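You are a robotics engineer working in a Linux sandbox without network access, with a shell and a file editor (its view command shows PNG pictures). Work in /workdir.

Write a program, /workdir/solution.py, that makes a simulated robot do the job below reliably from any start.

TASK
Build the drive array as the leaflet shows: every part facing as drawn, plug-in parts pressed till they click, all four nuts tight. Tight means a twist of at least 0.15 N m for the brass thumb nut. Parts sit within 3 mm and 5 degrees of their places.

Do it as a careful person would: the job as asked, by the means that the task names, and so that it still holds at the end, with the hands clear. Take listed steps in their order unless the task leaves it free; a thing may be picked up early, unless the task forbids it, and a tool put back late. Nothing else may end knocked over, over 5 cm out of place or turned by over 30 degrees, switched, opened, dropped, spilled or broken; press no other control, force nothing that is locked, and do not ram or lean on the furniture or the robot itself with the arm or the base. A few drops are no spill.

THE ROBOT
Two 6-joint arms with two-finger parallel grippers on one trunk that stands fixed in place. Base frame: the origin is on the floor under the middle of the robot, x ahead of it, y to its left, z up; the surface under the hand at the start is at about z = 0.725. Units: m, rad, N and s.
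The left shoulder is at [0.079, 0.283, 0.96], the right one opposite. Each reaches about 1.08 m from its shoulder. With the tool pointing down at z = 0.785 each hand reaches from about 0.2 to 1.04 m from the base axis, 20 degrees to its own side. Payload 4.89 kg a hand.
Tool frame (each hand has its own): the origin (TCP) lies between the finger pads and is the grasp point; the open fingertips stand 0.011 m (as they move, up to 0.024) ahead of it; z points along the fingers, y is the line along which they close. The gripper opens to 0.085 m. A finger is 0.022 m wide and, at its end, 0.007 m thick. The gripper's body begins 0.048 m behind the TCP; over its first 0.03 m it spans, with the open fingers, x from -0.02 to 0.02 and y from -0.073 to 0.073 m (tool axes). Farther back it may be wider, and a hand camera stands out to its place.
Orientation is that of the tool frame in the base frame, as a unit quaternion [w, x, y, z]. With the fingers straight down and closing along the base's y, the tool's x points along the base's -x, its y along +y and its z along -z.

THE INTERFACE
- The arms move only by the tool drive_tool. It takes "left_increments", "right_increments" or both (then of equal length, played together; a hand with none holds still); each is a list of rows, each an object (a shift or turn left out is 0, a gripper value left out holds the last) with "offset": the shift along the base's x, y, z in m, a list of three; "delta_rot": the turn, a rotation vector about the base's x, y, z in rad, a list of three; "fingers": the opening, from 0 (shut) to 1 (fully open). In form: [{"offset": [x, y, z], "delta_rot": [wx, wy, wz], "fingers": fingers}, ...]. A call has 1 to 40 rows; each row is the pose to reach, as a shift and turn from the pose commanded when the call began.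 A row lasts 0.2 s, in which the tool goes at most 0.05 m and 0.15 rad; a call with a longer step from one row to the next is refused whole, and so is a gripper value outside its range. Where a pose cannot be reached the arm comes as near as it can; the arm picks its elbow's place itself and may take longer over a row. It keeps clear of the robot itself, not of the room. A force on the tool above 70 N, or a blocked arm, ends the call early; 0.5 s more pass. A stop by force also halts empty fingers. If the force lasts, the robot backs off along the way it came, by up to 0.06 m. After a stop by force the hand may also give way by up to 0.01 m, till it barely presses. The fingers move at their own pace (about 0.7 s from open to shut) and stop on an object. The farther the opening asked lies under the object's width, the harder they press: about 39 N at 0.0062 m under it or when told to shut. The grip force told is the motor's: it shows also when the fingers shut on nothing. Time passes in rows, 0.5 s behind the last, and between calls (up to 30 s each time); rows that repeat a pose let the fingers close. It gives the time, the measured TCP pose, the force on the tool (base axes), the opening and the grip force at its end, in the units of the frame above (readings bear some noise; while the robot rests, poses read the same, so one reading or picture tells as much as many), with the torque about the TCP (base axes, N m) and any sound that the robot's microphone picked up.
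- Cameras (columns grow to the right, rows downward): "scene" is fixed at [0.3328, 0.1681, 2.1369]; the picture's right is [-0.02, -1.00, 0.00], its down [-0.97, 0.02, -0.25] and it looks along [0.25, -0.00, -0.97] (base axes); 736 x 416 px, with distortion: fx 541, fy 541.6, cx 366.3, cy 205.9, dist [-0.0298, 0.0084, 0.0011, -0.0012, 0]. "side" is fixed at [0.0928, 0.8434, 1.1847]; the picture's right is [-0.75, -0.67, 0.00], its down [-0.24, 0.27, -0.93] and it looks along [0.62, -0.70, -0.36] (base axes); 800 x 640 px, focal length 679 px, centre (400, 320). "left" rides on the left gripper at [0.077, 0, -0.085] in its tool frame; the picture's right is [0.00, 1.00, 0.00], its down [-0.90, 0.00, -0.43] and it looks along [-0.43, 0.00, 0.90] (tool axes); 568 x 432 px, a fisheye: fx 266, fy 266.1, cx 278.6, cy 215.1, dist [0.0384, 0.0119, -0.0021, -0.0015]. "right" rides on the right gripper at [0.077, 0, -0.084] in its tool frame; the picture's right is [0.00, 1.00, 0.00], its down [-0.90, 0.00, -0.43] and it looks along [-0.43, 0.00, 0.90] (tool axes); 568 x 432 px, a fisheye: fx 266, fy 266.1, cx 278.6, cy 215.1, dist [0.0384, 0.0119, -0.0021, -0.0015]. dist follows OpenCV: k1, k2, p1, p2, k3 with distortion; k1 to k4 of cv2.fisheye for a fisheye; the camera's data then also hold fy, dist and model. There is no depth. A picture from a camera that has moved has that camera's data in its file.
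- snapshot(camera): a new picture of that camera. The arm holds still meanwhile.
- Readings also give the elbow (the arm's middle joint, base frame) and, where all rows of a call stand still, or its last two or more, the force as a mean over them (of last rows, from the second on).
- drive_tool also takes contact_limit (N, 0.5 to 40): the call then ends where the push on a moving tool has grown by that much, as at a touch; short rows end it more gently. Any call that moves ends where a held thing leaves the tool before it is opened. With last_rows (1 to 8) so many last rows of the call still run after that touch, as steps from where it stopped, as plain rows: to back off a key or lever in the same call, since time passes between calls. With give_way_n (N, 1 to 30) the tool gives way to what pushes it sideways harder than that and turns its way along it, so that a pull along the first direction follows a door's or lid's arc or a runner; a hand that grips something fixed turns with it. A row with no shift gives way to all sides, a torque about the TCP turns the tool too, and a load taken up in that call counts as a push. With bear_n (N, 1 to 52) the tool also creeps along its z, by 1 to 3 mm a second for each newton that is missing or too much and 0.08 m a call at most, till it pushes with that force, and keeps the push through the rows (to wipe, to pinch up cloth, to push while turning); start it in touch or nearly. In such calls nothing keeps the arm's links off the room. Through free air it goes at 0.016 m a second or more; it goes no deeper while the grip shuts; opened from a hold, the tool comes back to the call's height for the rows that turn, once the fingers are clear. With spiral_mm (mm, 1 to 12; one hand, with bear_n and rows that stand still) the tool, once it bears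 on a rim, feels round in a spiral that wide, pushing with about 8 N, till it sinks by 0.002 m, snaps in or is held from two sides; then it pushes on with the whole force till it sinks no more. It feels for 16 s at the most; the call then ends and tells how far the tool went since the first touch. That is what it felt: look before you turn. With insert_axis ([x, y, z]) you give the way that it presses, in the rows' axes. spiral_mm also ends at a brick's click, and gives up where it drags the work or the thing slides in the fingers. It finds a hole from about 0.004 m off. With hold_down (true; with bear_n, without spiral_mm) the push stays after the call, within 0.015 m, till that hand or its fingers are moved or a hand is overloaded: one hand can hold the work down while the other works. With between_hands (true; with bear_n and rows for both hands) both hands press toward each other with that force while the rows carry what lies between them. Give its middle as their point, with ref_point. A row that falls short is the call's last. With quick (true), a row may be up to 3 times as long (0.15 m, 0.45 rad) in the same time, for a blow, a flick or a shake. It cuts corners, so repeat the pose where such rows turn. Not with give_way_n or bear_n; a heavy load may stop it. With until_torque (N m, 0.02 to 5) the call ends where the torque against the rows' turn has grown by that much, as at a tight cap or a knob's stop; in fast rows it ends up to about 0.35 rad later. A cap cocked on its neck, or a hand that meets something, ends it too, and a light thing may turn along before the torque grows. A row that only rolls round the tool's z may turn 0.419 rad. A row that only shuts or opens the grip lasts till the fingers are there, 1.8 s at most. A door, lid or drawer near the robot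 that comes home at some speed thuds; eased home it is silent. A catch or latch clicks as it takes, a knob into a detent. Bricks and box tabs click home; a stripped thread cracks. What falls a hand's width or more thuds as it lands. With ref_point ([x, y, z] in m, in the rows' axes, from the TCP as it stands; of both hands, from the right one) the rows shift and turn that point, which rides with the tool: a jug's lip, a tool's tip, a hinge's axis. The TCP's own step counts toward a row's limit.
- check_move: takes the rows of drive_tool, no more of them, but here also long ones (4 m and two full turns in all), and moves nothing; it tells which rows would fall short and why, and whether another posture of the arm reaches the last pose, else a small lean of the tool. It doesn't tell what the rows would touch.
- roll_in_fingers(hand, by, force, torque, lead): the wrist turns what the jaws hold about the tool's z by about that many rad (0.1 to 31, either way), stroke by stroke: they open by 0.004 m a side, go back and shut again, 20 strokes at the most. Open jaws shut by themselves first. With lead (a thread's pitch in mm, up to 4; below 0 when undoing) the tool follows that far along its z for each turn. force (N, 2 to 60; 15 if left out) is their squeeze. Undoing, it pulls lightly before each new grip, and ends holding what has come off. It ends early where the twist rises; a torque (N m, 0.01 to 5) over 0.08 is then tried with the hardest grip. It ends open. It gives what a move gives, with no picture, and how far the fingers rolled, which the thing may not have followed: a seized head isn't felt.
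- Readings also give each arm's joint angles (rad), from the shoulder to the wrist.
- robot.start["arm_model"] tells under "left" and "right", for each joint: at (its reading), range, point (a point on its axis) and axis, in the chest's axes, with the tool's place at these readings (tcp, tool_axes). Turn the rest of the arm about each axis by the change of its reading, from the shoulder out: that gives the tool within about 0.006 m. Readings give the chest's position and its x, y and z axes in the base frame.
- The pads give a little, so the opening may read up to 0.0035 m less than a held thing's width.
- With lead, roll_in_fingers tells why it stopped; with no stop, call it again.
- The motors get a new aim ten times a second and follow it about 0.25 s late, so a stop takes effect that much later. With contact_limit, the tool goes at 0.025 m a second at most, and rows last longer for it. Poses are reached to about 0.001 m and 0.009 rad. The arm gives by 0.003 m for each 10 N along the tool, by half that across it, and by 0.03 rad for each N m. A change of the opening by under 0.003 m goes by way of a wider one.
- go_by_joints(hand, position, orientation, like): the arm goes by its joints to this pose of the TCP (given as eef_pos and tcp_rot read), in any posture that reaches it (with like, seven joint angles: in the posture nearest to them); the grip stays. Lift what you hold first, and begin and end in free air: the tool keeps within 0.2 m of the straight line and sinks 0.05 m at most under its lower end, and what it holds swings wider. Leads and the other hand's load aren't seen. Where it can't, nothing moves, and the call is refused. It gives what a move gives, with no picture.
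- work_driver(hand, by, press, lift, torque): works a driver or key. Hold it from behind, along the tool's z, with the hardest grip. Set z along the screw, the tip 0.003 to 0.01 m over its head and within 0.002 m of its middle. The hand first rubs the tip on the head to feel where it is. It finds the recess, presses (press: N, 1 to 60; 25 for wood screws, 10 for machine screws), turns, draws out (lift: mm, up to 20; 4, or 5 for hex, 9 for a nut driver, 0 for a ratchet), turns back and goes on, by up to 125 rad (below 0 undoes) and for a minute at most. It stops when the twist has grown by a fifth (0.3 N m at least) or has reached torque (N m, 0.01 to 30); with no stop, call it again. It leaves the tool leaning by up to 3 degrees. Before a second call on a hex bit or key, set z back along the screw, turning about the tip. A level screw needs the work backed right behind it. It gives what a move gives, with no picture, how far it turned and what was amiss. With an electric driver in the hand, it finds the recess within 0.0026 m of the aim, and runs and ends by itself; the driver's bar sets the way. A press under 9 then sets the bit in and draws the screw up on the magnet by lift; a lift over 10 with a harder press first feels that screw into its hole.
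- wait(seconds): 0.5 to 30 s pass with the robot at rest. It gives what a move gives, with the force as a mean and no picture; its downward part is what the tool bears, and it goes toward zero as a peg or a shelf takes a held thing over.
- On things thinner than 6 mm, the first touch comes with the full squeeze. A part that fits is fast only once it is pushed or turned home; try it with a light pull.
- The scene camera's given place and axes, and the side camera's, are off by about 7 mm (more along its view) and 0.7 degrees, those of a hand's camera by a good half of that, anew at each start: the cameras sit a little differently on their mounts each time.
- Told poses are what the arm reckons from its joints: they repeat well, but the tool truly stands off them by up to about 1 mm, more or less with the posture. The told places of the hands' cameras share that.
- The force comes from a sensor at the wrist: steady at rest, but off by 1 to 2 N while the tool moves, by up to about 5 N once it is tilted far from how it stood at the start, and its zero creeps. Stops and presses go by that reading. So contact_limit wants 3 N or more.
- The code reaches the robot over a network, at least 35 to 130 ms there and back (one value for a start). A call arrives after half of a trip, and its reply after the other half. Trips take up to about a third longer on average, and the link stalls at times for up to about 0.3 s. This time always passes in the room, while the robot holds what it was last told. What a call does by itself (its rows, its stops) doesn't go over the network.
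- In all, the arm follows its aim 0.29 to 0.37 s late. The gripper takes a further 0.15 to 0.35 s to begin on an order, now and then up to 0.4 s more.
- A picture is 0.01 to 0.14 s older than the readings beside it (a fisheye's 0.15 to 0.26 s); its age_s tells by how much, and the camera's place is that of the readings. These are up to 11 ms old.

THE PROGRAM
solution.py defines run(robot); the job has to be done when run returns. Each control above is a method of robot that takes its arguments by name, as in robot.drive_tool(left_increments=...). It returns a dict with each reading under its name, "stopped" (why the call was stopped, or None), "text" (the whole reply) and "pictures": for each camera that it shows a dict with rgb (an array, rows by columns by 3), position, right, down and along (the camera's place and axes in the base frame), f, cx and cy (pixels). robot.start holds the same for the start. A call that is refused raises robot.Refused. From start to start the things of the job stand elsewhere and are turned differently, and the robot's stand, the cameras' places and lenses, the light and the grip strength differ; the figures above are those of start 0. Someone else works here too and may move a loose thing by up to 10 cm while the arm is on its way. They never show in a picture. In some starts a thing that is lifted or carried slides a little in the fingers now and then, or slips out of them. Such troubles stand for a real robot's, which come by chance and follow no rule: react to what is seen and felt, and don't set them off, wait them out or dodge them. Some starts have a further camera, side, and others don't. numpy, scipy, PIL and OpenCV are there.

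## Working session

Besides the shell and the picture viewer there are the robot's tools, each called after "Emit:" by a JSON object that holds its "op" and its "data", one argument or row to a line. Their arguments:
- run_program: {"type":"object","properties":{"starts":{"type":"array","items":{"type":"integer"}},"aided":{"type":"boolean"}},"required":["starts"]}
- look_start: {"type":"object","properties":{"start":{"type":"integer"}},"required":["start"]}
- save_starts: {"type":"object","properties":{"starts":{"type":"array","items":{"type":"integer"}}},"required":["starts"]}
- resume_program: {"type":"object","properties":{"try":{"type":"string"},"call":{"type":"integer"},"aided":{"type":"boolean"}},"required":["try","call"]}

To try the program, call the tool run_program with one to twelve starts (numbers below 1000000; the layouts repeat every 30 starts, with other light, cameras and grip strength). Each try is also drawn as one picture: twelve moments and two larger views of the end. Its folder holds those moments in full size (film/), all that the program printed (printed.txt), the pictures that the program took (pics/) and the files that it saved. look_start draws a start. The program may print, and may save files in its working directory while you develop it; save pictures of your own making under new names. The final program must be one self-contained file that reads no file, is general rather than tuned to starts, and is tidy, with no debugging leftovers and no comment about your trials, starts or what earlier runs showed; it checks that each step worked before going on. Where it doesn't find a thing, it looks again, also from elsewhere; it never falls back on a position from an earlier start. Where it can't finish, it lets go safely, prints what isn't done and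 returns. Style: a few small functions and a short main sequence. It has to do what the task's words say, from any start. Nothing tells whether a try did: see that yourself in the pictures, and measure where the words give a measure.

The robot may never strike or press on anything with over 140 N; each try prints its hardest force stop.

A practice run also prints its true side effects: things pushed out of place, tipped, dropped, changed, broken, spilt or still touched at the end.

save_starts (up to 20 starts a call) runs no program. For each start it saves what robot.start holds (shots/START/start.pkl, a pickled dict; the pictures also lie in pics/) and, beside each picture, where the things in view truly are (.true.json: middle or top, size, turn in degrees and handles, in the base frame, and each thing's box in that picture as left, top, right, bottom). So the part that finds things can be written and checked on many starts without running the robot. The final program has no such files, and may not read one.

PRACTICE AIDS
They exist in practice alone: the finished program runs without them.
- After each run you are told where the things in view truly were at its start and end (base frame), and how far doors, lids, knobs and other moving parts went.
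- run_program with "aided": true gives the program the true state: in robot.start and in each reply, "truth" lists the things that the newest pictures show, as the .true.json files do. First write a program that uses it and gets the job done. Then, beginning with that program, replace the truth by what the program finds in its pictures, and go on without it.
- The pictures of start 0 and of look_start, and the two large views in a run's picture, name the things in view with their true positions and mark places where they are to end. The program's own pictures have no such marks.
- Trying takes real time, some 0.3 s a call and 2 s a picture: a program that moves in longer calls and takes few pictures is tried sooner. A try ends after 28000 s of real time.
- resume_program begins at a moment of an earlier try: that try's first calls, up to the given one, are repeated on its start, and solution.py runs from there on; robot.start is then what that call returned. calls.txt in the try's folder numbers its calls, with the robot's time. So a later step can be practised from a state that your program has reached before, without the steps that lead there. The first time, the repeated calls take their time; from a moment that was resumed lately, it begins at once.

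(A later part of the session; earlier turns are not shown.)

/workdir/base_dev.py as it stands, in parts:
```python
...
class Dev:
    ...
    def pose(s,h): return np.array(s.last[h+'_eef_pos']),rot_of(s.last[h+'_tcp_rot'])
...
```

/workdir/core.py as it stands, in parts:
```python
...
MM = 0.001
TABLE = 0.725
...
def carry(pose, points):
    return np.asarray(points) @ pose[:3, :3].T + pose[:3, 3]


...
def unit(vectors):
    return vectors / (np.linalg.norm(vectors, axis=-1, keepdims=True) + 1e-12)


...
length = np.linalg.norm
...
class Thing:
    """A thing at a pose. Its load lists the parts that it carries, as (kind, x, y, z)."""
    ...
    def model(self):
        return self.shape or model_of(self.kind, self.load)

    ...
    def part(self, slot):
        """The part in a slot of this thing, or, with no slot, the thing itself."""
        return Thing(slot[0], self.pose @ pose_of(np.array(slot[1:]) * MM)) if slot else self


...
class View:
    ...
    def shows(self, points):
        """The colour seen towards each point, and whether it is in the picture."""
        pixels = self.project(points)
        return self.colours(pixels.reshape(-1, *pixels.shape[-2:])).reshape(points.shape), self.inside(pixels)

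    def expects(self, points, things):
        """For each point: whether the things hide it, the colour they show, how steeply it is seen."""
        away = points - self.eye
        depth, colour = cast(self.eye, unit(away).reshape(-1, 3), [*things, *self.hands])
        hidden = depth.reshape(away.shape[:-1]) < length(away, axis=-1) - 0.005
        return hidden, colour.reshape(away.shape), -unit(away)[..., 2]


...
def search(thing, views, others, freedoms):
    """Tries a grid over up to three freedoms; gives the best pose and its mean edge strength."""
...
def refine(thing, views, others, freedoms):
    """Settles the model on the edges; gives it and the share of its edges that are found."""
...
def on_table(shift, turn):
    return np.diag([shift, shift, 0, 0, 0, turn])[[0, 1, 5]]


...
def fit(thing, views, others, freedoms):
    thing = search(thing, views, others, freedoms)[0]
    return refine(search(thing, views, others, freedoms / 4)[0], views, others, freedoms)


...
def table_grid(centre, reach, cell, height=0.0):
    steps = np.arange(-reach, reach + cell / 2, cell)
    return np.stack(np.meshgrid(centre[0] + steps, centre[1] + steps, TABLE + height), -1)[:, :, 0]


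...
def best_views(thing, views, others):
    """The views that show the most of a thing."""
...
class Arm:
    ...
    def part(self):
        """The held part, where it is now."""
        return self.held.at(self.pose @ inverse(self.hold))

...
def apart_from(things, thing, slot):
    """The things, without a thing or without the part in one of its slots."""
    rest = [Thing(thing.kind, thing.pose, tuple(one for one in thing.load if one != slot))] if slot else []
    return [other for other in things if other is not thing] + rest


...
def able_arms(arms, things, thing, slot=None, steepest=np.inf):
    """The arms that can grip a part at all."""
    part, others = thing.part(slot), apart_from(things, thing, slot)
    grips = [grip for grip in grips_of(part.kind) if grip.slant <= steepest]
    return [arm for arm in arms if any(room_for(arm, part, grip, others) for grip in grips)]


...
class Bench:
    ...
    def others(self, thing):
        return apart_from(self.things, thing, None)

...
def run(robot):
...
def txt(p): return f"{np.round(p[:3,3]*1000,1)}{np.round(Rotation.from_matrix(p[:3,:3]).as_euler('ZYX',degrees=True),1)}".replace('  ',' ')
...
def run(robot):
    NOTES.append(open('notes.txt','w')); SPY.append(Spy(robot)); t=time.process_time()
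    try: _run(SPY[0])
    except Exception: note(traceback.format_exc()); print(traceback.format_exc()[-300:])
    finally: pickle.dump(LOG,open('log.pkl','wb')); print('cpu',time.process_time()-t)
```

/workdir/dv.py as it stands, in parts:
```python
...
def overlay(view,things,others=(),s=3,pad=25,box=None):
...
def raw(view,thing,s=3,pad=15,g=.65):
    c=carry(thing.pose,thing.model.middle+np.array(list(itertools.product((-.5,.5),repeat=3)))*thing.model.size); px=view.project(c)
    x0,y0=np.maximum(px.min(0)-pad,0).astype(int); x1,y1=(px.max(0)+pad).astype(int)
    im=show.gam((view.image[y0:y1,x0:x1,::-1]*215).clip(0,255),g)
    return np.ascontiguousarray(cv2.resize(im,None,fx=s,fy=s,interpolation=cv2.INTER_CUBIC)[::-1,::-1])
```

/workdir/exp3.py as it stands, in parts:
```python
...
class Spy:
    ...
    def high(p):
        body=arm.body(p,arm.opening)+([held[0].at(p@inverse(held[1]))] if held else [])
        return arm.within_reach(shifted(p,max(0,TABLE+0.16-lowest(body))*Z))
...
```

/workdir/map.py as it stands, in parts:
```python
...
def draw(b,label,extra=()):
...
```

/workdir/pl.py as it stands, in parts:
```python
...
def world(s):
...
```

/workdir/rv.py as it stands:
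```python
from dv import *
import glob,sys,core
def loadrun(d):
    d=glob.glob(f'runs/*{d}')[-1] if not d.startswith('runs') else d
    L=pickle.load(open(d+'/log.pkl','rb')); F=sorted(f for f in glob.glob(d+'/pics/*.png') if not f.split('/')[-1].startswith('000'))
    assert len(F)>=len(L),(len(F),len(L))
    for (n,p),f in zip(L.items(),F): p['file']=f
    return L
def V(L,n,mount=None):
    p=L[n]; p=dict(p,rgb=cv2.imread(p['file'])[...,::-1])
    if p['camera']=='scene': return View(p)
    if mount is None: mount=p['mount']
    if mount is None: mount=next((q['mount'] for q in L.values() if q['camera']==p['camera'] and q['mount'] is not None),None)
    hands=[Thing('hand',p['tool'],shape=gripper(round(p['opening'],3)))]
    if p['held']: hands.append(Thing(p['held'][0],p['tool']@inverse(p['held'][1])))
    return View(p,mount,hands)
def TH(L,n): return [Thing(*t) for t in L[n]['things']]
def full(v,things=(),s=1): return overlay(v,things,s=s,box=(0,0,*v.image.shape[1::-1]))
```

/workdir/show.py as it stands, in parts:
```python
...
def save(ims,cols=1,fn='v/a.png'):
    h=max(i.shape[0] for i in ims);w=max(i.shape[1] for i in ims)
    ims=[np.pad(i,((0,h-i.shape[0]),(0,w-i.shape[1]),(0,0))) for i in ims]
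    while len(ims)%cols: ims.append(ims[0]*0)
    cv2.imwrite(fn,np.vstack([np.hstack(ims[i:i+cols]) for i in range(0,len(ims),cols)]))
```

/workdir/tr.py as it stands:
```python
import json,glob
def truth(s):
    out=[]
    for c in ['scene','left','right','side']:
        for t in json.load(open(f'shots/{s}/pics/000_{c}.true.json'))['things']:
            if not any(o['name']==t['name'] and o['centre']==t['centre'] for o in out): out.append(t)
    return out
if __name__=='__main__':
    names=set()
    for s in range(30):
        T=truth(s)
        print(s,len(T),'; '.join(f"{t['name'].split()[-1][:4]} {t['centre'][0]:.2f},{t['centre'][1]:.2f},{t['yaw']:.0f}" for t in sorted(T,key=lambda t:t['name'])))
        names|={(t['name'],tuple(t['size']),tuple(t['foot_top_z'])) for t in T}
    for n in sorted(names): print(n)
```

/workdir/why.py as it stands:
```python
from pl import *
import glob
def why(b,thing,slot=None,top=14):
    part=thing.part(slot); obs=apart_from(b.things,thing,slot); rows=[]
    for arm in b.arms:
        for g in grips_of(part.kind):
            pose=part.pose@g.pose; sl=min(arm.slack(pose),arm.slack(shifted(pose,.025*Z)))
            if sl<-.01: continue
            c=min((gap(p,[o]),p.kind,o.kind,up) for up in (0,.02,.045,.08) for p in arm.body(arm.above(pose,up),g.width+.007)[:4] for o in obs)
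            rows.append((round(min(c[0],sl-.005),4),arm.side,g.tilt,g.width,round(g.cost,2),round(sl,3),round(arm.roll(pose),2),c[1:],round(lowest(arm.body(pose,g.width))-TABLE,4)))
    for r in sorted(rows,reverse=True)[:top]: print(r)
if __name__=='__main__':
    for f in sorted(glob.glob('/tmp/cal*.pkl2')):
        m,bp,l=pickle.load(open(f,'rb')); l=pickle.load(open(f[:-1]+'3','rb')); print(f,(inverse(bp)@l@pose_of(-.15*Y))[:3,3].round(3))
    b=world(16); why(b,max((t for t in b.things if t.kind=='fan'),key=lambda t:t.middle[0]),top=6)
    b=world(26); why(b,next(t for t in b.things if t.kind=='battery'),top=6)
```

```bash
cd /workdir && export OMP_NUM_THREADS=1 OPENBLAS_NUM_THREADS=1 && cat > t1.py <<'E'
from rv import *
ims=[]
def best(L,th,t,k=1,ns=None):
    ns=[n for n in L if 2<n<48 and L[n]['camera']==L[47]['camera']]; vs=[V(L,n) for n in ns]
    b=best_views(t,vs,[o for o in th if o is not t]); print([ns[vs.index(v)] for v in b]); return b[:k]
def add(v,t,th):
    im=overlay(v,[t],[o for o in th if o is not t],s=4,pad=28); k=min(330/im.shape[1],300/im.shape[0]); ims.append(cv2.resize(im,None,fx=k,fy=k,interpolation=cv2.INTER_AREA))
for s in (120,125):
    L=loadrun(f'011_start{s}'); n=next(n for n in L if n>47); th=TH(L,n); t=[t for t in th if t.kind=='fan'][1]
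    for v in best(L,th,t,2): add(v,t,th)
L=loadrun('011_start132'); 
for n in (227,229,232,249):
    n=min(L,key=lambda m:abs(m-n)); th=TH(L,n); t=[t for t in th if t.kind=='fan'][0]; add(V(L,n),t,th)
show.save(ims,4)
E
python t1.py
```

```text
[36]
[38]
```

View /workdir/v/a.png

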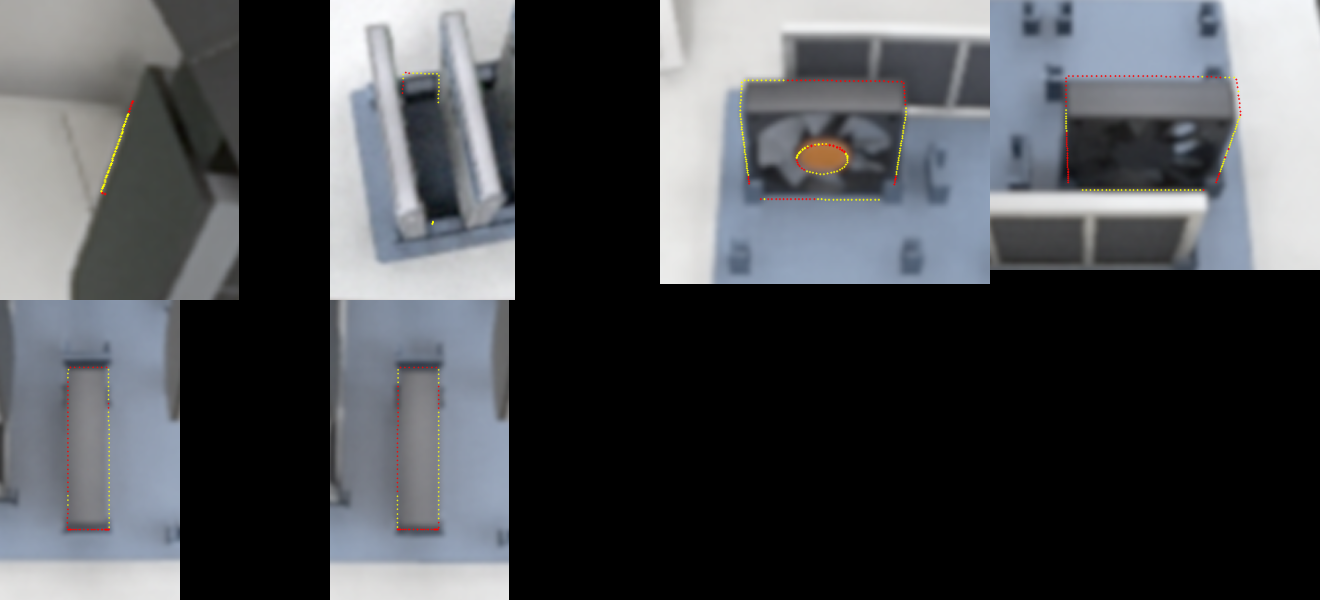

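```bash
cd /workdir && export OMP_NUM_THREADS=1 OPENBLAS_NUM_THREADS=1 && cat > wb.py <<'E'
from rv import *
import pl, why, map as mp
def bench_at(run,n):
    L=loadrun(run); n=min(L,key=lambda m:abs(m-n)); s=int(run.split('start')[1])%30
    b=pl.world(s); b.things=TH(L,n); b.base=next(t for t in b.things if t.kind=='base')
    g=table_grid((0,-.2),.4,.025,-TABLE).reshape(-1,3); b.spots=carry(b.base.pose,g[g[:,1]>-.2]); return L,b
E
cat > t1.py <<'E'
from wb import *
L,b=bench_at('011_start122',230); f=next(t for t in b.things if t.kind=='fan'); print(txt(f)); why.why(b,f,top=5)
E
python t1.py; sed -n '/^#29[0-9]/,/^#32[0-9]   seated/p' runs/011_start125/notes.txt | grep -v '!!' | cut -c1-215 | sed -n 1,24p; grep "locate heat" runs/011_start136/notes.txt; grep -B4 -A1 "missed the tray" runs/011_start139/notes.txt | cut -c1-200
```

```text
fan [ 746.2 -238.7  734.1] [-95.24   0.36  58.85]
#291 locate base [784.8 80.4 725. ][-89.7  0.  0. ] 77,73 0.66 by [0.4 0.2 0. ][0.1 0. 0. ]
#291    in hand [ 4.4 -0.  0.2][-0. -3.6 0. ] 0.91 true [-0.4 -0.7  0.2] -0 tilt 0
#292   over rel [ 0.5 0. 38. ][-0.1 -0.3 -0. ] F [ 1.7 -0.4 -0.3] open 5.9 grip 25.9 
#293   touch rel [-0.5 0.2 0. ][-0.  0.2 -0. ] F [2.1 0.  0. ] open 5.9 grip 25.2 CONTACT15
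#296    seated [-0.1 -0.4 1.8][-0.  0.1 0.1] 1.0 0.98 true [-0.7 -0.6  0. ] -0 tilt 0
#296 ===== ('drive', -82, -12, 28) right tilt 0.2 width 0.0095 0.0165 0.027499999999999997 0.53
#298 locate rack [ 741.5 -155.7 725. ][-79.6  0.  0. ] 56,72 0.48 by [0.3 0.8 0. ][0.1 0. 0. ]
#300 locate rack [ 741.6 -155.6 725. ][-79.6  0.  0. ] 50,66 0.41 by [-0.1 0.1 0. ][-0. 0. 0.]
#302   shut [ 729.4 -115.5 834.7][-169.6  11.5 179.8] F [0.4 0.1 0.1] open 9.7 grip 26.6 
#305 locate base [784.5 80. 725. ][-89.5  0.  0. ] 78,64 0.62 by [ 0.4 -0.3 0. ][0.2 0. 0. ]
#305    in hand [ 0. -7.3 -0.6][ 0.  0. -5.7] 0.43 true [-0.9  0.2  0.1] 1 tilt 0
#307 locate base [784.6 80.2 725. ][-89.6  0.  0. ] 67,70 0.56 by [-0.2 0.1 0. ][-0. 0. 0.]
#307    in hand [-0.  0.8 -0.6][ 0.  0. -0.3] 0.77 true [-0.3 -0.2 -0. ] -0 tilt 0
#308   over rel [ 0.7 -0.4 49.4][-0.1 -0.3 0. ] F [-0.2  0.  -0.5] open 9.7 grip 27.0 
#309   touch rel [-1.2 1.  0.2][0.2 0.2 0. ] F [ 2.3  5.  -0.8] open 9.7 grip 27.0 heard: snap | CONTACT18
#312    seated [-1.3 1. -1.5][ 0.2 0.1 -0.2] 0.77 0.61 true [-0.9  0.   0. ] 1 tilt 0
#312 ===== ('drive', -54, -12, 28) right tilt 0 width 0.0095 0.0165 0.0165 0.63
#314 locate rack [ 741.6 -155.3 725. ][-79.6  0.  0. ] 60,68 0.49 by [-0.3 0.2 0. ][0. 0. 0.]
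#316 locate rack [ 741.6 -155.3 725. ][-79.7  0.  0. ] 55,66 0.45 by [-0. -0.1 0. ][-0.1 0.  0. ]
#318   shut [ 739.1 -141.5 836.2][-169.8  -0. -179.9] F [-0.1  0.3 -0.2] open 9.7 grip 26.5 
#321 locate base [784.6 80.4 725. ][-89.5  0.  0. ] 73,62 0.57 by [-0.2 0.1 0. ][0. 0. 0.]
#321    in hand [ 0. -3.9 -4.9][ 0.  0. -3.7] 0.62 true [ 0.1 -0.2  0.1] 1 tilt 0
#323 locate base [784.6 80.6 725. ][-89.6  0.  0. ] 73,59 0.56 by [-0.2 -0.  0. ][-0. 0. 0.]
#323    in hand [ 0. -2.3 -9.3][ 0.  0. -2.9] 0.69 true [-0.5  0.   0.6] 1 tilt 0
#50 locate heat sink [724.6 137.7 725. ][54.7 0.  0. ] 84,80 0.75 by [-0.1 1.5 0. ][-0.2 0.  0. ]
#52 locate heat sink [724.4 137.7 725. ][54.7 0.  0. ] 72,80 0.64 by [-0.1 0.1 0. ][0. 0. 0.]
#130 locate heat sink [ 665.6 -350.5 725. ][1.1 0. 0. ] 99,76 0.86 by [-0.4 -0.7 0. ][91.1 0.  0. ]
#133 locate heat sink [ 665.6 -351.4 725. ][90. 0. 0.] 91,72 0.77 by [-0.1 -0.9 0. ][89. 0. 0.]
#136 locate heat sink [ 665.2 -351.5 725. ][-178.5  0.   0. ] 86,78 0.76 by [-0.1 0.3 0. ][91.5 0.  0. ]
#254 slide tray [ 895.8 -174.5 725. ][-84.4  0.  0. ]  [-0.0055  0.0045  0.    ]
#256 locate tray [ 895.3 -174.9 725. ][-84.4  0.  0. ] 83,88 0.78 by [ 0.4 -0.6 0. ][-0. 0. 0.]
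#258 locate tray [ 895.4 -175.  725. ][-84.5  0.  0. ] 53,91 0.51 by [0. 0.1 0. ][-0. 0. 0.]
#260   shut [ 917.4 -173.1 760.4][-174.5  -0.4 -179.8] F [-0.1 -0.5 -0.4] open 27.2 grip 37.9 
#261 Trouble: the fingers missed the tray
#262 ===== ('dust filter', -38.2, -66.1, 24) right tilt 0.4 width 0.006 0.024 0.013000000000000001 1.12Traceback (most recent call last):
  File "/workdir/t1.py", line 2, in <module>
    L,b=bench_at('011_start122',230); f=next(t for t in b.things if t.kind=='fan'); print(txt(f)); why.why(b,f,top=5)
                                                                                                   ~~~~~~~^^^^^^^^^^^
  File "/workdir/why.py", line 10, in why
    rows.append((round(min(c[0],sl-.005),4),arm.side,g.tilt,g.width,round(g.cost,2),round(sl,3),round(arm.roll(pose),2),c[1:],round(lowest(arm.body(pose,g.width))-TABLE,4)))
                                                     ^^^^^^
AttributeError: 'Grip' object has no attribute 'tilt'
```

```bash
cd /workdir && export OMP_NUM_THREADS=1 OPENBLAS_NUM_THREADS=1 && sed -i 's/g\.tilt/g.slant/' why.py && python t1.py; sed -n '/^#324/,/^#33[0-9]   seated/p' runs/011_start125/notes.txt | grep -v '!!' | cut -c1-290 | head -6; sed -n 324,329p runs/011_start125/calls.txt
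cat > t2.py <<'E'
from rv import *
ims=[]
L=loadrun('011_start136')
for n in (50,130,133,136):
    t=next(t for t in TH(L,n) if t.kind=='heat sink'); im=raw(V(L,n),t,s=4,pad=8); k=300/max(im.shape); ims.append(cv2.resize(im,None,fx=k,fy=k))
L=loadrun('011_start125')
for n in [n for n in L if 320<n<333][:3]:
    t=next(t for t in TH(L,n) if t.kind=='base').part(('drive',-54,-12,28)); im=raw(V(L,n),t,s=3,pad=45); k=330/max(im.shape); ims.append(cv2.resize(im,None,fx=k,fy=k))
L=loadrun('011_start139')
t=next(t for t in TH(L,258) if t.kind=='tray'); im=overlay(V(L,258),[t],s=2,pad=5); k=330/max(im.shape); ims.append(cv2.resize(im,None,fx=k,fy=k))
show.save(ims,4)
E
python t2.py
```

```text
fan [ 746.2 -238.7  734.1] [-95.24   0.36  58.85]
(np.float64(0.0113), 'right', 1.0, 0.015, 1.17, np.float64(0.36), np.float64(1.22), ('hand', 'rack', 0), np.float64(-0.0288))
(np.float64(0.0113), 'right', 1.0, 0.015, 1.17, np.float64(0.36), np.float64(-1.92), ('hand', 'rack', 0), np.float64(-0.0288))
(np.float64(0.0098), 'right', 0.8, 0.015, 0.97, np.float64(0.385), np.float64(1.4), ('hand', 'rack', 0), np.float64(-0.0167))
(np.float64(0.0098), 'right', 0.8, 0.015, 0.97, np.float64(0.385), np.float64(-1.74), ('hand', 'rack', 0), np.float64(-0.0167))
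(np.float64(0.0087), 'right', 0.6, 0.015, 0.77, np.float64(0.406), np.float64(1.5), ('hand', 'rack', 0), np.float64(-0.0011))
#324   over rel [ 1.5 -2.7 48.8][0. 0.1 0. ] F [-0.2 -0.1 -0.7] open 9.7 grip 26.7 
#325   touch rel [ 2. -2.1 37.7][0. 0.1 0. ] F [-0.3  0.6 -0.3] open 9.7 grip 27.3 CONTACT6
#326   spiral rel [ 2.1 -1.5 32.1][0.6 0.5 0.4] F [3.6 2.  6.7] open 9.7 grip 27.1 the right tool went since the first touch: [0.0, -0.0006, -0.0055]
#327   spiral rel [ 1.4 -1.6 29.2][ 2.9 0.5 -0.1] F [0.8 2.5 6.7] open 9.7 grip 26.4 the right tool went since the first touch: [0.0009, 0.0007, -0.0027]
#328   spiral rel [-0.6 1.7 27. ][5. 0.3 1.1] F [6.4 1.3 8.3] open 9.7 grip 26.9 the right tool went since the first touch: [0.0011, 0.0019, -0.0025]
#329   spiral rel [-3.  3.6 23.9][6.8 0.2 0.1] F [3.5 0.6 5.6] open 9.7 grip 26.8 the right tool went since the first touch: [0.0034, 0.0027, -0.0031]
324 743.9 s drive_tool
325 745.8 s drive_tool
326 763.0 s drive_tool
327 779.8 s drive_tool
328 796.6 s drive_tool
329 813.4 s drive_tool
```

View /workdir/v/a.png

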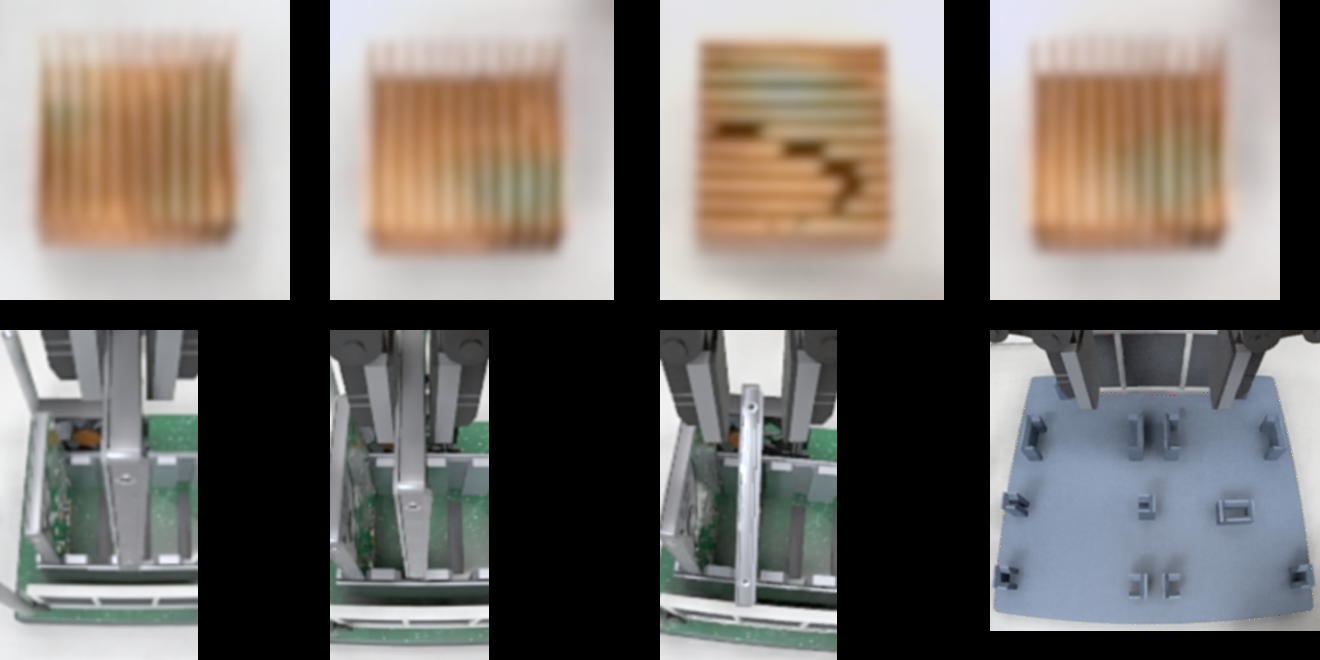

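```bash
cd /workdir && cat > t2.py <<'E'
import re,glob,collections
from lg import num
E
python - <<'E'
import re,glob,collections,numpy as np
def num(s): return np.array(s.replace('-',' -').replace('e -','e-').split(),float)
R=collections.defaultdict(list)
for d in sorted(glob.glob('runs/011*')):
    kind=None
    for l in open(d+'/notes.txt'):
        if m:=re.search(r"===== \('(\w+)",l): kind=m[1]; R[kind].append('|')
        elif m:=re.search(r'^#\d+ +spiral rel \[([^]]*)\]',l): R[kind].append(f"{num(m[1])[2]:.0f}"+('*' if 'snap' in l else '')+('' if 'bears again' in l else '?' if 'stopped' in l else 'N'))
for k,v in R.items(): print(k,re.sub(r'(\| )+','|',' '.join(v)))
E
grep -h "spiral" runs/011*/notes.txt | grep -o "stopped.*" | sed 's/row [0-9]* ([a-z]* hand)//' | sort | uniq -c
echo; grep -h " over rel" runs/011*/notes.txt | python -c "
import sys,re,numpy as np
for l in sys.stdin:
    v=np.array(re.search(r'\[([^]]*)\]',l)[1].replace('-',' -').split(),float)
    if np.hypot(v[0],v[1])>1.3: print(v,end=' ')"
echo; grep -A12 "relay nut" runs/011_start120/notes.txt | cut -c1-170|head -8; grep -B7 "base is not found" runs/011_start125/notes.txt | cut -c1-170; grep -h "locate base" runs/011*/notes.txt | sed 's/ by.*//' | awk '{print $NF}' | sort -n | head -12 | tr '\n' ' '
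```

```text
battery |-0* |0* |2* |0* |-0* |0* |-0* |0* |1* |-0* |0* |0*
memory |4 -0* |4 4 -3* |3 2 -2* |4 3 -2* |6 2* |4 4 -0* |5 4 3 -1* |4 3 -0* |4N 3 -1* |5 4 3 -14* |4N 1* |4 3 -0* |4 -0* |4 -0* |4 0* |3N 2 1* |4 4 1 -1* |4 1* |4 4 0* |4 4N -0* |4N -0* |2N -0* |4 2 1*
heat |-0* |-0* |-0* |-0* |-1*
boot |1* |-1* |3* |-0* |1* |4 -0* |1* |0* |1* |1* |1* |1*
controller |6 1N -0* |4 2 -20 -19 |2N 1* |6 2N 0* |6 2 2 -18* |6 3N 2 -2* |6 2 1* |6 2 0* |2 0* |6 0* |6 5 4 2 |6 5 0*
fan |-0N |-0N |-1N |-1N |0 |1 |1N |-0N |1 |1 |2N |2 |1 |1 |0N |
dust |0 |
drive |0* |0* |-0* |0* |32N 29N 27N 24N |-0* |0* |0* |-0* |-0* |
top |-1 |8 |-0 |
nut |3 |5 |5 |6 |4N |6 |6 |5 ||
    147 stopped in : it sank and bears again, or is held from two sides; the commanded pose is now the measured one

[ 1.5 -2.7 48.8] [-0.9  1.1 23. ] [-0.1 -1.6 48.7] 
#348 relay nut [693.9 203.9 725. ][5.6 0. 0. ]  [640.7 150.7 725. ][0. 0. 0.]
#350 locate nut [693.3 203.6 725. ][5.6 0. 0. ] 75,81 0.68 by [-0.6 -0.2 0. ][0. 0. 0.]
#352 locate nut [693.6 203.7 725. ][5.6 0. 0. ] 67,64 0.53 by [0.2 0. 0. ][0. 0. 0.]
#354   shut [684. 202.2 754.8][-174.2  22.8 -180. ] F [-0.9 -1.1 -0.3] open 20.3 grip 24.8 
#357   set down rel [ 0.1 0.2 -0.3][-0.1 -0.1 0.1] F [-1.  -1.2 -0.5] open 20.3 grip 25.0 CONTACT12
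#359 ===== ('nut', -106, -71, 139) left tilt 0 width 0.022 0.039999999999999994 0.039999999999999994 0.09
#361 locate nut [641.1 151.7 725. ][0. 0. 0.] 98,66 0.8 by [0.4 1.1 0. ][0. 0. 0.]
#363 locate nut [642. 151.7 725. ][0. 0. 0.] 90,52 0.65 by [ 1. -0. 0.][0. 0. 0.]
#437 ===== ('nut', 106, 71, 139) right tilt 0 width 0.022 0.039999999999999994 0.039999999999999994 0.34
#441 locate nut [ 714. -301. 725.][45. 0. 0.] 100,78 0.88 by [-0.2 -0.8 0. ][0. 0. 0.]
#443 locate nut [ 713.4 -300.9 725. ][45. 0. 0.] 90,83 0.82 by [-0.3 0.5 0. ][0. 0. 0.]
#445   shut [ 713.6 -301.1 753.1][ -74.9  -0. -179.8] F [-0.3 -0.2  0.2] open 21.9 grip 26.8 
#448 locate base [786.1 80.8 725. ][-89.9  0.  0. ] 33,45 0.22 by [-0.5 0.5 0. ][-0.1 0.  0. ]
#448    in hand [ 0.  0. -0.5][-0.  1. -1.7] 0.92 true [-100.7 -100.7  -29.3] -54 tilt 0
#450 locate base [785.9 81. 725. ][-89.9  0.  0. ] 30,47 0.21 by [-0.1 -0.1 0. ][-0. 0. 0.]
#475 Trouble: the base is not found
0.11 0.21 0.22 0.23 0.24 0.24 0.25 0.39 0.39 0.4 0.4 0.4 
```

```bash
cd /workdir && export OMP_NUM_THREADS=1 OPENBLAS_NUM_THREADS=1 && sed -i 's/if sl<-.01: continue/if sl<-.01 or pose[2,2]>-.5 or abs(pose[2,1])>.2: continue/; s/print(r)$/print(*r)/' why.py && cat >> t1.py <<'E'
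print(able_arms(b.arms,b.things,f))
ims=[mp.draw(b,'122')]
rack=next(t for t in b.things if t.kind=='rack')
vs=[V(L,n) for n in L if 24<n<48]
for v in best_views(f,vs,b.others(f))[:2]:
    im=overlay(v,[f],b.others(f),s=4,pad=35); k=330/max(im.shape); ims.append(cv2.resize(im,None,fx=k,fy=k))
show.save(ims,3)
E
python t1.py
```

```text
fan [ 746.2 -238.7  734.1] [-95.24   0.36  58.85]
-0.0007 right 1.0 0.06 1.66 0.256 0.17 ('hand', 'rack', 0) 0.0303
-0.0007 right 1.0 0.06 1.66 0.256 -2.97 ('hand', 'rack', 0) 0.0303
-0.0012 left 1.0 0.06 1.66 0.004 2.58 ('hand', 'rack', 0) 0.0303
-0.0012 left 1.0 0.06 1.66 0.004 -0.56 ('hand', 'rack', 0) 0.0303
-0.0162 right 0.8 0.06 1.46 0.305 0.18 ('hand', 'rack', 0) 0.0281
[]
```

View /workdir/v/a.png

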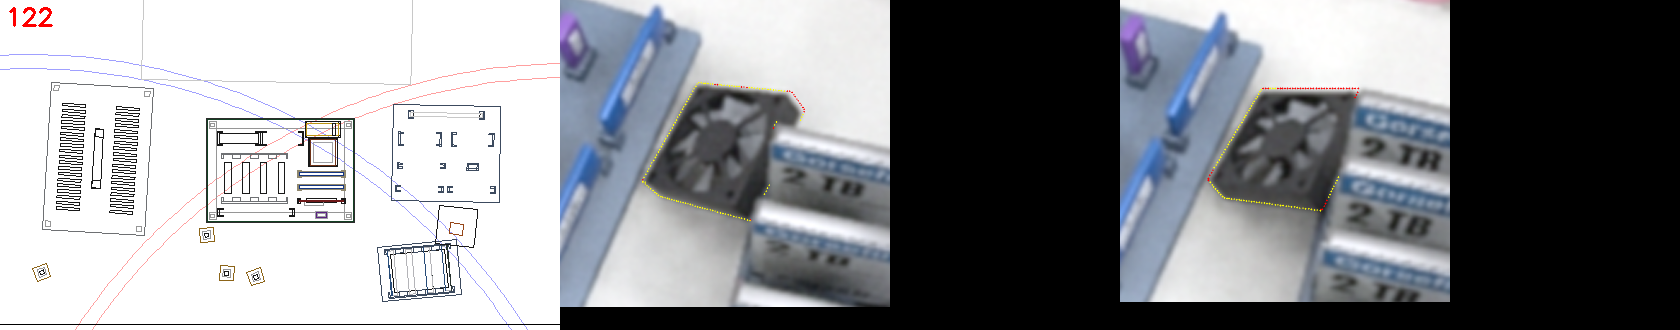

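```bash
cd /workdir && export OMP_NUM_THREADS=1 OPENBLAS_NUM_THREADS=1 && cat > t2.py <<'E'
from rv import *
def face(views,part,axis,sign,others,S=5):
    m=part.model; a,b=[k for k in range(3) if k!=axis]
    u=np.arange(-m.size[a]/2-.004,m.size[a]/2+.004,MM/S); w=np.arange(m.size[b]/2+.004,-m.size[b]/2-.004,-MM/S)
    P=np.zeros((len(w),len(u),3)); P[...,a]=u[None]; P[...,b]=w[:,None]; P+=m.middle; P[...,axis]=(m.high[0] if sign>0 else m.low[0])[axis]
    P=carry(part.pose,P); n=part.pose[:3,axis]*sign
    def worth(v):
        q=P[::25,::25].reshape(-1,3); d=v.eye-part.middle
        return (unit(d)@n)/length(d)**1.5*np.mean(v.shows(q)[1]&~v.expects(q,others)[0])**2
    v=max(views,key=worth); return show.gam((v.shows(P)[0][...,::-1]*215).clip(0,255),.7),worth(v)
ims={}
for s in (120,132,139,126):
    L=loadrun(f'011_start{s}'); ns=[n for n in L if n>2]
    for n0,n1 in ((3,48),)+tuple((n,n+1) for n in ns if 48<n<260):
        vs=[V(L,n) for n in ns if n0<=n<n1]; th=TH(L,next(n for n in ns if n>=n1-1 and len(L[n]['things'])>3))
        tray=next((t for t in th if t.kind=='tray'),None)
        if not tray or (n0>3 and length(vs[0].eye-tray.middle)>.35): continue
        for slot in tray.load:
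            for sign in (-1,1):
                im,w=face(vs,tray.part(slot),1,sign,apart_from(th,tray,slot),S=3 if 'filter' in slot[0] else 4)
                if w>ims.get((slot[0],sign),(0,0))[1]: ims[slot[0],sign]=im,w
out=[ims[k][0] for k in sorted(ims)]; print(sorted(ims))
L=loadrun('011_start134'); nut=Thing('nut',P(.573,-.207,0))
for n in [n for n in L if 391<n<399]: im=raw(V(L,n),nut,s=6,pad=6); out.append(im[:250,:360])
show.save(out,4)
E
python t2.py
```

```text
[('boot stick', -1), ('boot stick', 1), ('controller card', -1), ('controller card', 1), ('dust filter', -1), ('dust filter', 1), ('memory module', -1), ('memory module', 1)]
```

View /workdir/v/a.png

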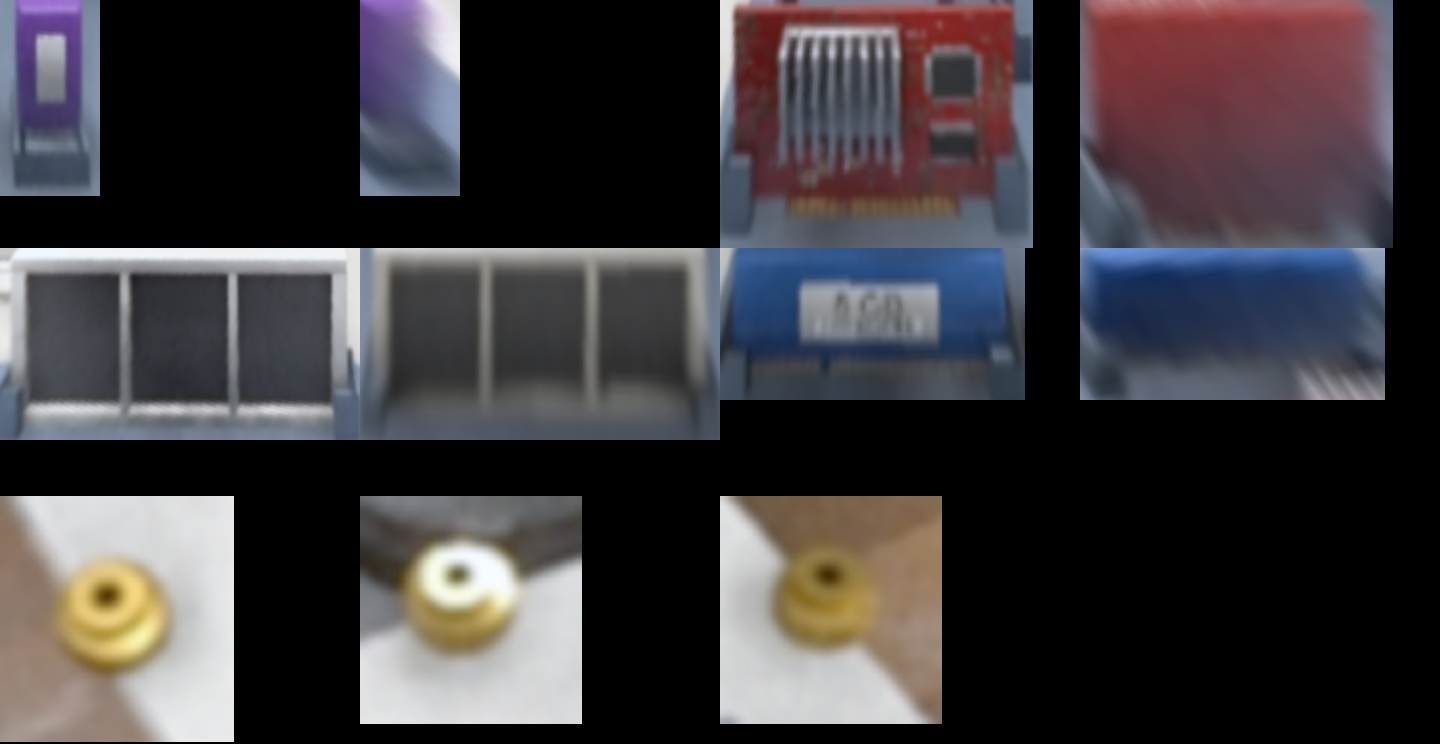

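```bash
cd /workdir && for s in 125 148; do grep -A6 "slide tray" runs/011_start$s/notes.txt | grep -E "slide|shut|slid|locate tray" | cut -c1-140 | head -13; done; grep -h -A6 "slide base" runs/011_start148/notes.txt | head -1;  grep -h -B1 -A1 " slid " runs/011_start148/notes.txt | head -4| cut -c1-140; grep -h rolled runs/010_start112/printed.txt | head -3 | cut -c1-420
```

```text
#196 slide tray [ 932.9 -138.1 725. ][-95.4  0.  0. ]  [-0.0164 -0.0135  0.    ]
#198 locate tray [ 933.1 -138.2 725. ][-95.3  0.  0. ] 79,87 0.74 by [0.1 0.2 0. ][0.1 0. 0. ]
#200 locate tray [ 932.7 -137.9 725. ][-95.3  0.  0. ] 63,87 0.59 by [-0.2 -0.5 0. ][-0. 0. 0.]
#202   shut [ 908.8 -178.5 760.8][ -95.6  0. -179.8] F [ 0.5 -0.4  1.2] open 11.1 grip 26.4 
#203   slid [ 893.1 -191.7 760.8][ -95.8  0. -179.8] F [ 0.6 -0.1 -0.1] open 11.1 grip 26.9 
#204   slid [ 892.4 -192.5 761. ][ -95.7  0. -179.8] F [0.  0.7 0.3] open 11.1 grip 26.9 
#207 locate tray [ 916.8 -152.7 725. ][-95.2  0.  0. ] 77,88 0.72 by [0.7 0.5 0. ][0.1 0. 0. ]
#256 slide tray [ 924.8 -153.2 725. ][-94.8  0.  0. ]  [-0.0054 -0.0046  0.    ]
#259 locate tray [ 915.8 -151.9 725. ][-94.9  0.  0. ] 74,89 0.7 by [-0.5 -9.1 0. ][-0. 0. 0.]
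#261 locate tray [ 915.5 -151.7 725. ][-94.8  0.  0. ] 72,91 0.68 by [-0.2 -0.4 0. ][0.1 0. 0. ]
#263   shut [ 892.2 -192.1 760. ][-94.8  0.3 180. ] F [ 0.2 -0.2  0.2] open 11.1 grip 27.4 
#264   slid [ 895.5 -197.4 760.3][-94.8  0.4 179.9] F [-1.4  0.8  1. ] open 11.1 grip 26.8 
#265   slid [ 896.7 -198.9 760.4][-94.8  0.4 179.9] F [-0.1  0.4  0.7] open 11.1 grip 27.3 
#296 slide tray [ 929.5 -144.9 725. ][-86.6  0.  0. ]  [-0.0352  0.0029  0.    ]
#302   shut [ 820.2 -123.6 754.3][-165.4 -11.3 -179.7] F [-0.2  0.3  0.4] open 20.5 grip 29.6 
#309 locate tray [ 929.2 -145.4 725. ][-86.3  0.  0. ] 75,87 0.7 by [ 0.5 -0.3 0. ][0.3 0. 0. ]
#47 slide base [915.  99.4 725. ][-89.9  0.  0. ]  [-0.13   -0.0203  0.    ]
#95   shut [868.6 111.1 801.7][ 90.  0.2 180. ] F [1.6 0.1 0.5] open 8.1 grip 29.6 
#96   slid [743.  92.8 801.9][ 90.5 -0.2 179.5] F [13.5  3.2 -0.4] open 8.1 grip 29.3 
#97   slid [738.  91.6 802.2][ 90.4 -0.2 179.8] F [10.8  5.1  0. ] open 8.1 grip 29.5 
#100 locate base [784.4 80.5 725. ][-89.4  0.  0. ] 79,68 0.65 by [-0.7 -0.3 0. ][0.6 0. 0. ]
#356   rolled rel [0.4 1. 3.7][-149.9  -0.6  -0.3] F [ 0.2 -0.3  0.5] open 33.7 grip 0.1 fingers rolled: 18.326 | strokes: 7
#357   rolled rel [0.5 1.1 1.7][-150.1  -0.4  -0.8] F [-0.2  0.3  0.1] open 31.6 grip 0.2 fingers rolled: 15.708 | strokes: 6
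  !!#358 roll_in_fingers fingers rolled: 4.643 | strokes: 4 | stopped: the twist at the wrist rose to the torque asked for
```

```bash
cd /workdir && export OMP_NUM_THREADS=1 OPENBLAS_NUM_THREADS=1 && grep -E "^#25[3-6] " runs/011_start125/notes.txt | cut -c1-140; grep -h "locate" runs/011*/notes.txt | python -c "
import sys,re,numpy as np
for l in sys.stdin:
    v=np.array(re.search(r'by \[([^]]*)\]',l)[1].replace('e-','e_').replace('-',' -').replace('e_','e-').split(),float)
    if np.hypot(v[0],v[1])>3: print(l[:120].strip())"; cat > t2.py <<'E'
from rv import *
L=loadrun('011_start125'); th=TH(L,255); t=next(t for t in th if t.kind=='tray'); o=[x for x in th if x is not t]; v=V(L,255)
fr=on_table(.012,.012/t.model.radius)
a,sa=search(t,[v],o,fr); b,sb=refine(t,[v],o,fr); c,sc=fit(t,[v],o,fr); print(txt(t),txt(a),sa,txt(b),sb,txt(c),sc,sep='\n')
show.save([overlay(v,[b],o,s=2,pad=10),overlay(v,[c],o,s=2,pad=10)],2)
E
python t2.py
```

```text
#253 ===== ('dust filter', -38.2, -66.1, 24) right tilt 0.4 width 0.006 0.024 0.013000000000000001 0.97
#255 locate tray [ 924.8 -153.2 725. ][-94.8  0.  0. ] 40,70 0.33 by [0.3 8.5 0. ][0.4 0. 0. ]
#255 Trouble: the dust filter needs another grip
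#256 slide tray [ 924.8 -153.2 725. ][-94.8  0.  0. ]  [-0.0054 -0.0046  0.    ]
#59 locate base [792.2 136.7 725. ][-95.6  0.  0. ] 77,64 0.62 by [12.4 -1.9 0. ][-5.4 0.  0. ]
#193 locate fan [1008.5 -214.1 725.6][-96.8  0.2  0.8] 81,84 0.74 by [-1.6 -5.4 4.4][0.7 0.4 1.4]
#179 locate fan [ 951.5 -135.4 725.5][-104.6  0.  -0.2] 84,88 0.79 by [-0.9 -3.  1.2][-1.5 -0.5 -0.9]
#192 locate tray [ 555.3 -697.  725. ][-135.3  0.   0. ] 98,88 0.92 by [ 0.3 -3.3 0. ][0. 0. 0.]
#235 locate fan [ 918.1 -272.7 725.8][-6.9 0. -0.3] 95,85 0.87 by [-3.5 4.2 5.8][ 0.7 -0.5 -0.7]
#255 locate tray [ 924.8 -153.2 725. ][-94.8  0.  0. ] 40,70 0.33 by [0.3 8.5 0. ][0.4 0. 0. ]
#259 locate tray [ 915.8 -151.9 725. ][-94.9  0.  0. ] 74,89 0.7 by [-0.5 -9.1 0. ][-0. 0. 0.]
#401 locate base [783.7 73.8 725. ][-90.4  0.  0. ] 53,57 0.4 by [ 6.6 -1.3 0. ][-0.5 0.  0. ]
#418 locate base [785.4 80.3 725. ][-89.8  0.  0. ] 36,45 0.24 by [-6.4 1.6 0. ][0.7 0. 0. ]
#197 locate fan [ 920.7 -271.  726.1][91.6 0.3 0.4] 93,90 0.89 by [3.1 1.3 2.9][-1.3 0.8 0.9]
#405 locate nut [971.3 184.2 725. ][-9.4 0.  0. ] 26,40 0.16 by [-3.7 8.2 0. ][0. 0. 0.]
#383 locate base [795.7 159.3 725. ][-90.1  0.  0. ] 70,79 0.62 by [-1.8 2.9 0. ][-0. 0. 0.]
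#424 locate base [784.2 167.8 725. ][-87.3  0.  0. ] 14,54 0.11 by [-8.3 9.7 0. ][2.4 0. 0. ]
#204 locate fan [1076.6 -230.9 725.6][-27.3 -1.8  0.6] 100,88 0.94 by [ 4. -0.2 0.9][178.8 -2.9  0.7]
#239 locate fan [ 878.1 -325.5 725.8][-21.  -0.1  0.3] 98,83 0.9 by [-2.1 3.2 2.7][0.7 0. 0.7]
tray [ 916.4 -152.1  725. ] [-95.25   0.     0.  ]
tray [ 924.4 -153.6  725. ] [-95.25   0.     0.  ]
0.48589530015055343
tray [ 915.  -152.4  725. ] [-94.74   0.     0.  ]
0.6979166666666666
tray [ 924.8 -153.2  725. ] [-94.84   0.     0.  ]
0.3968609865470852
```

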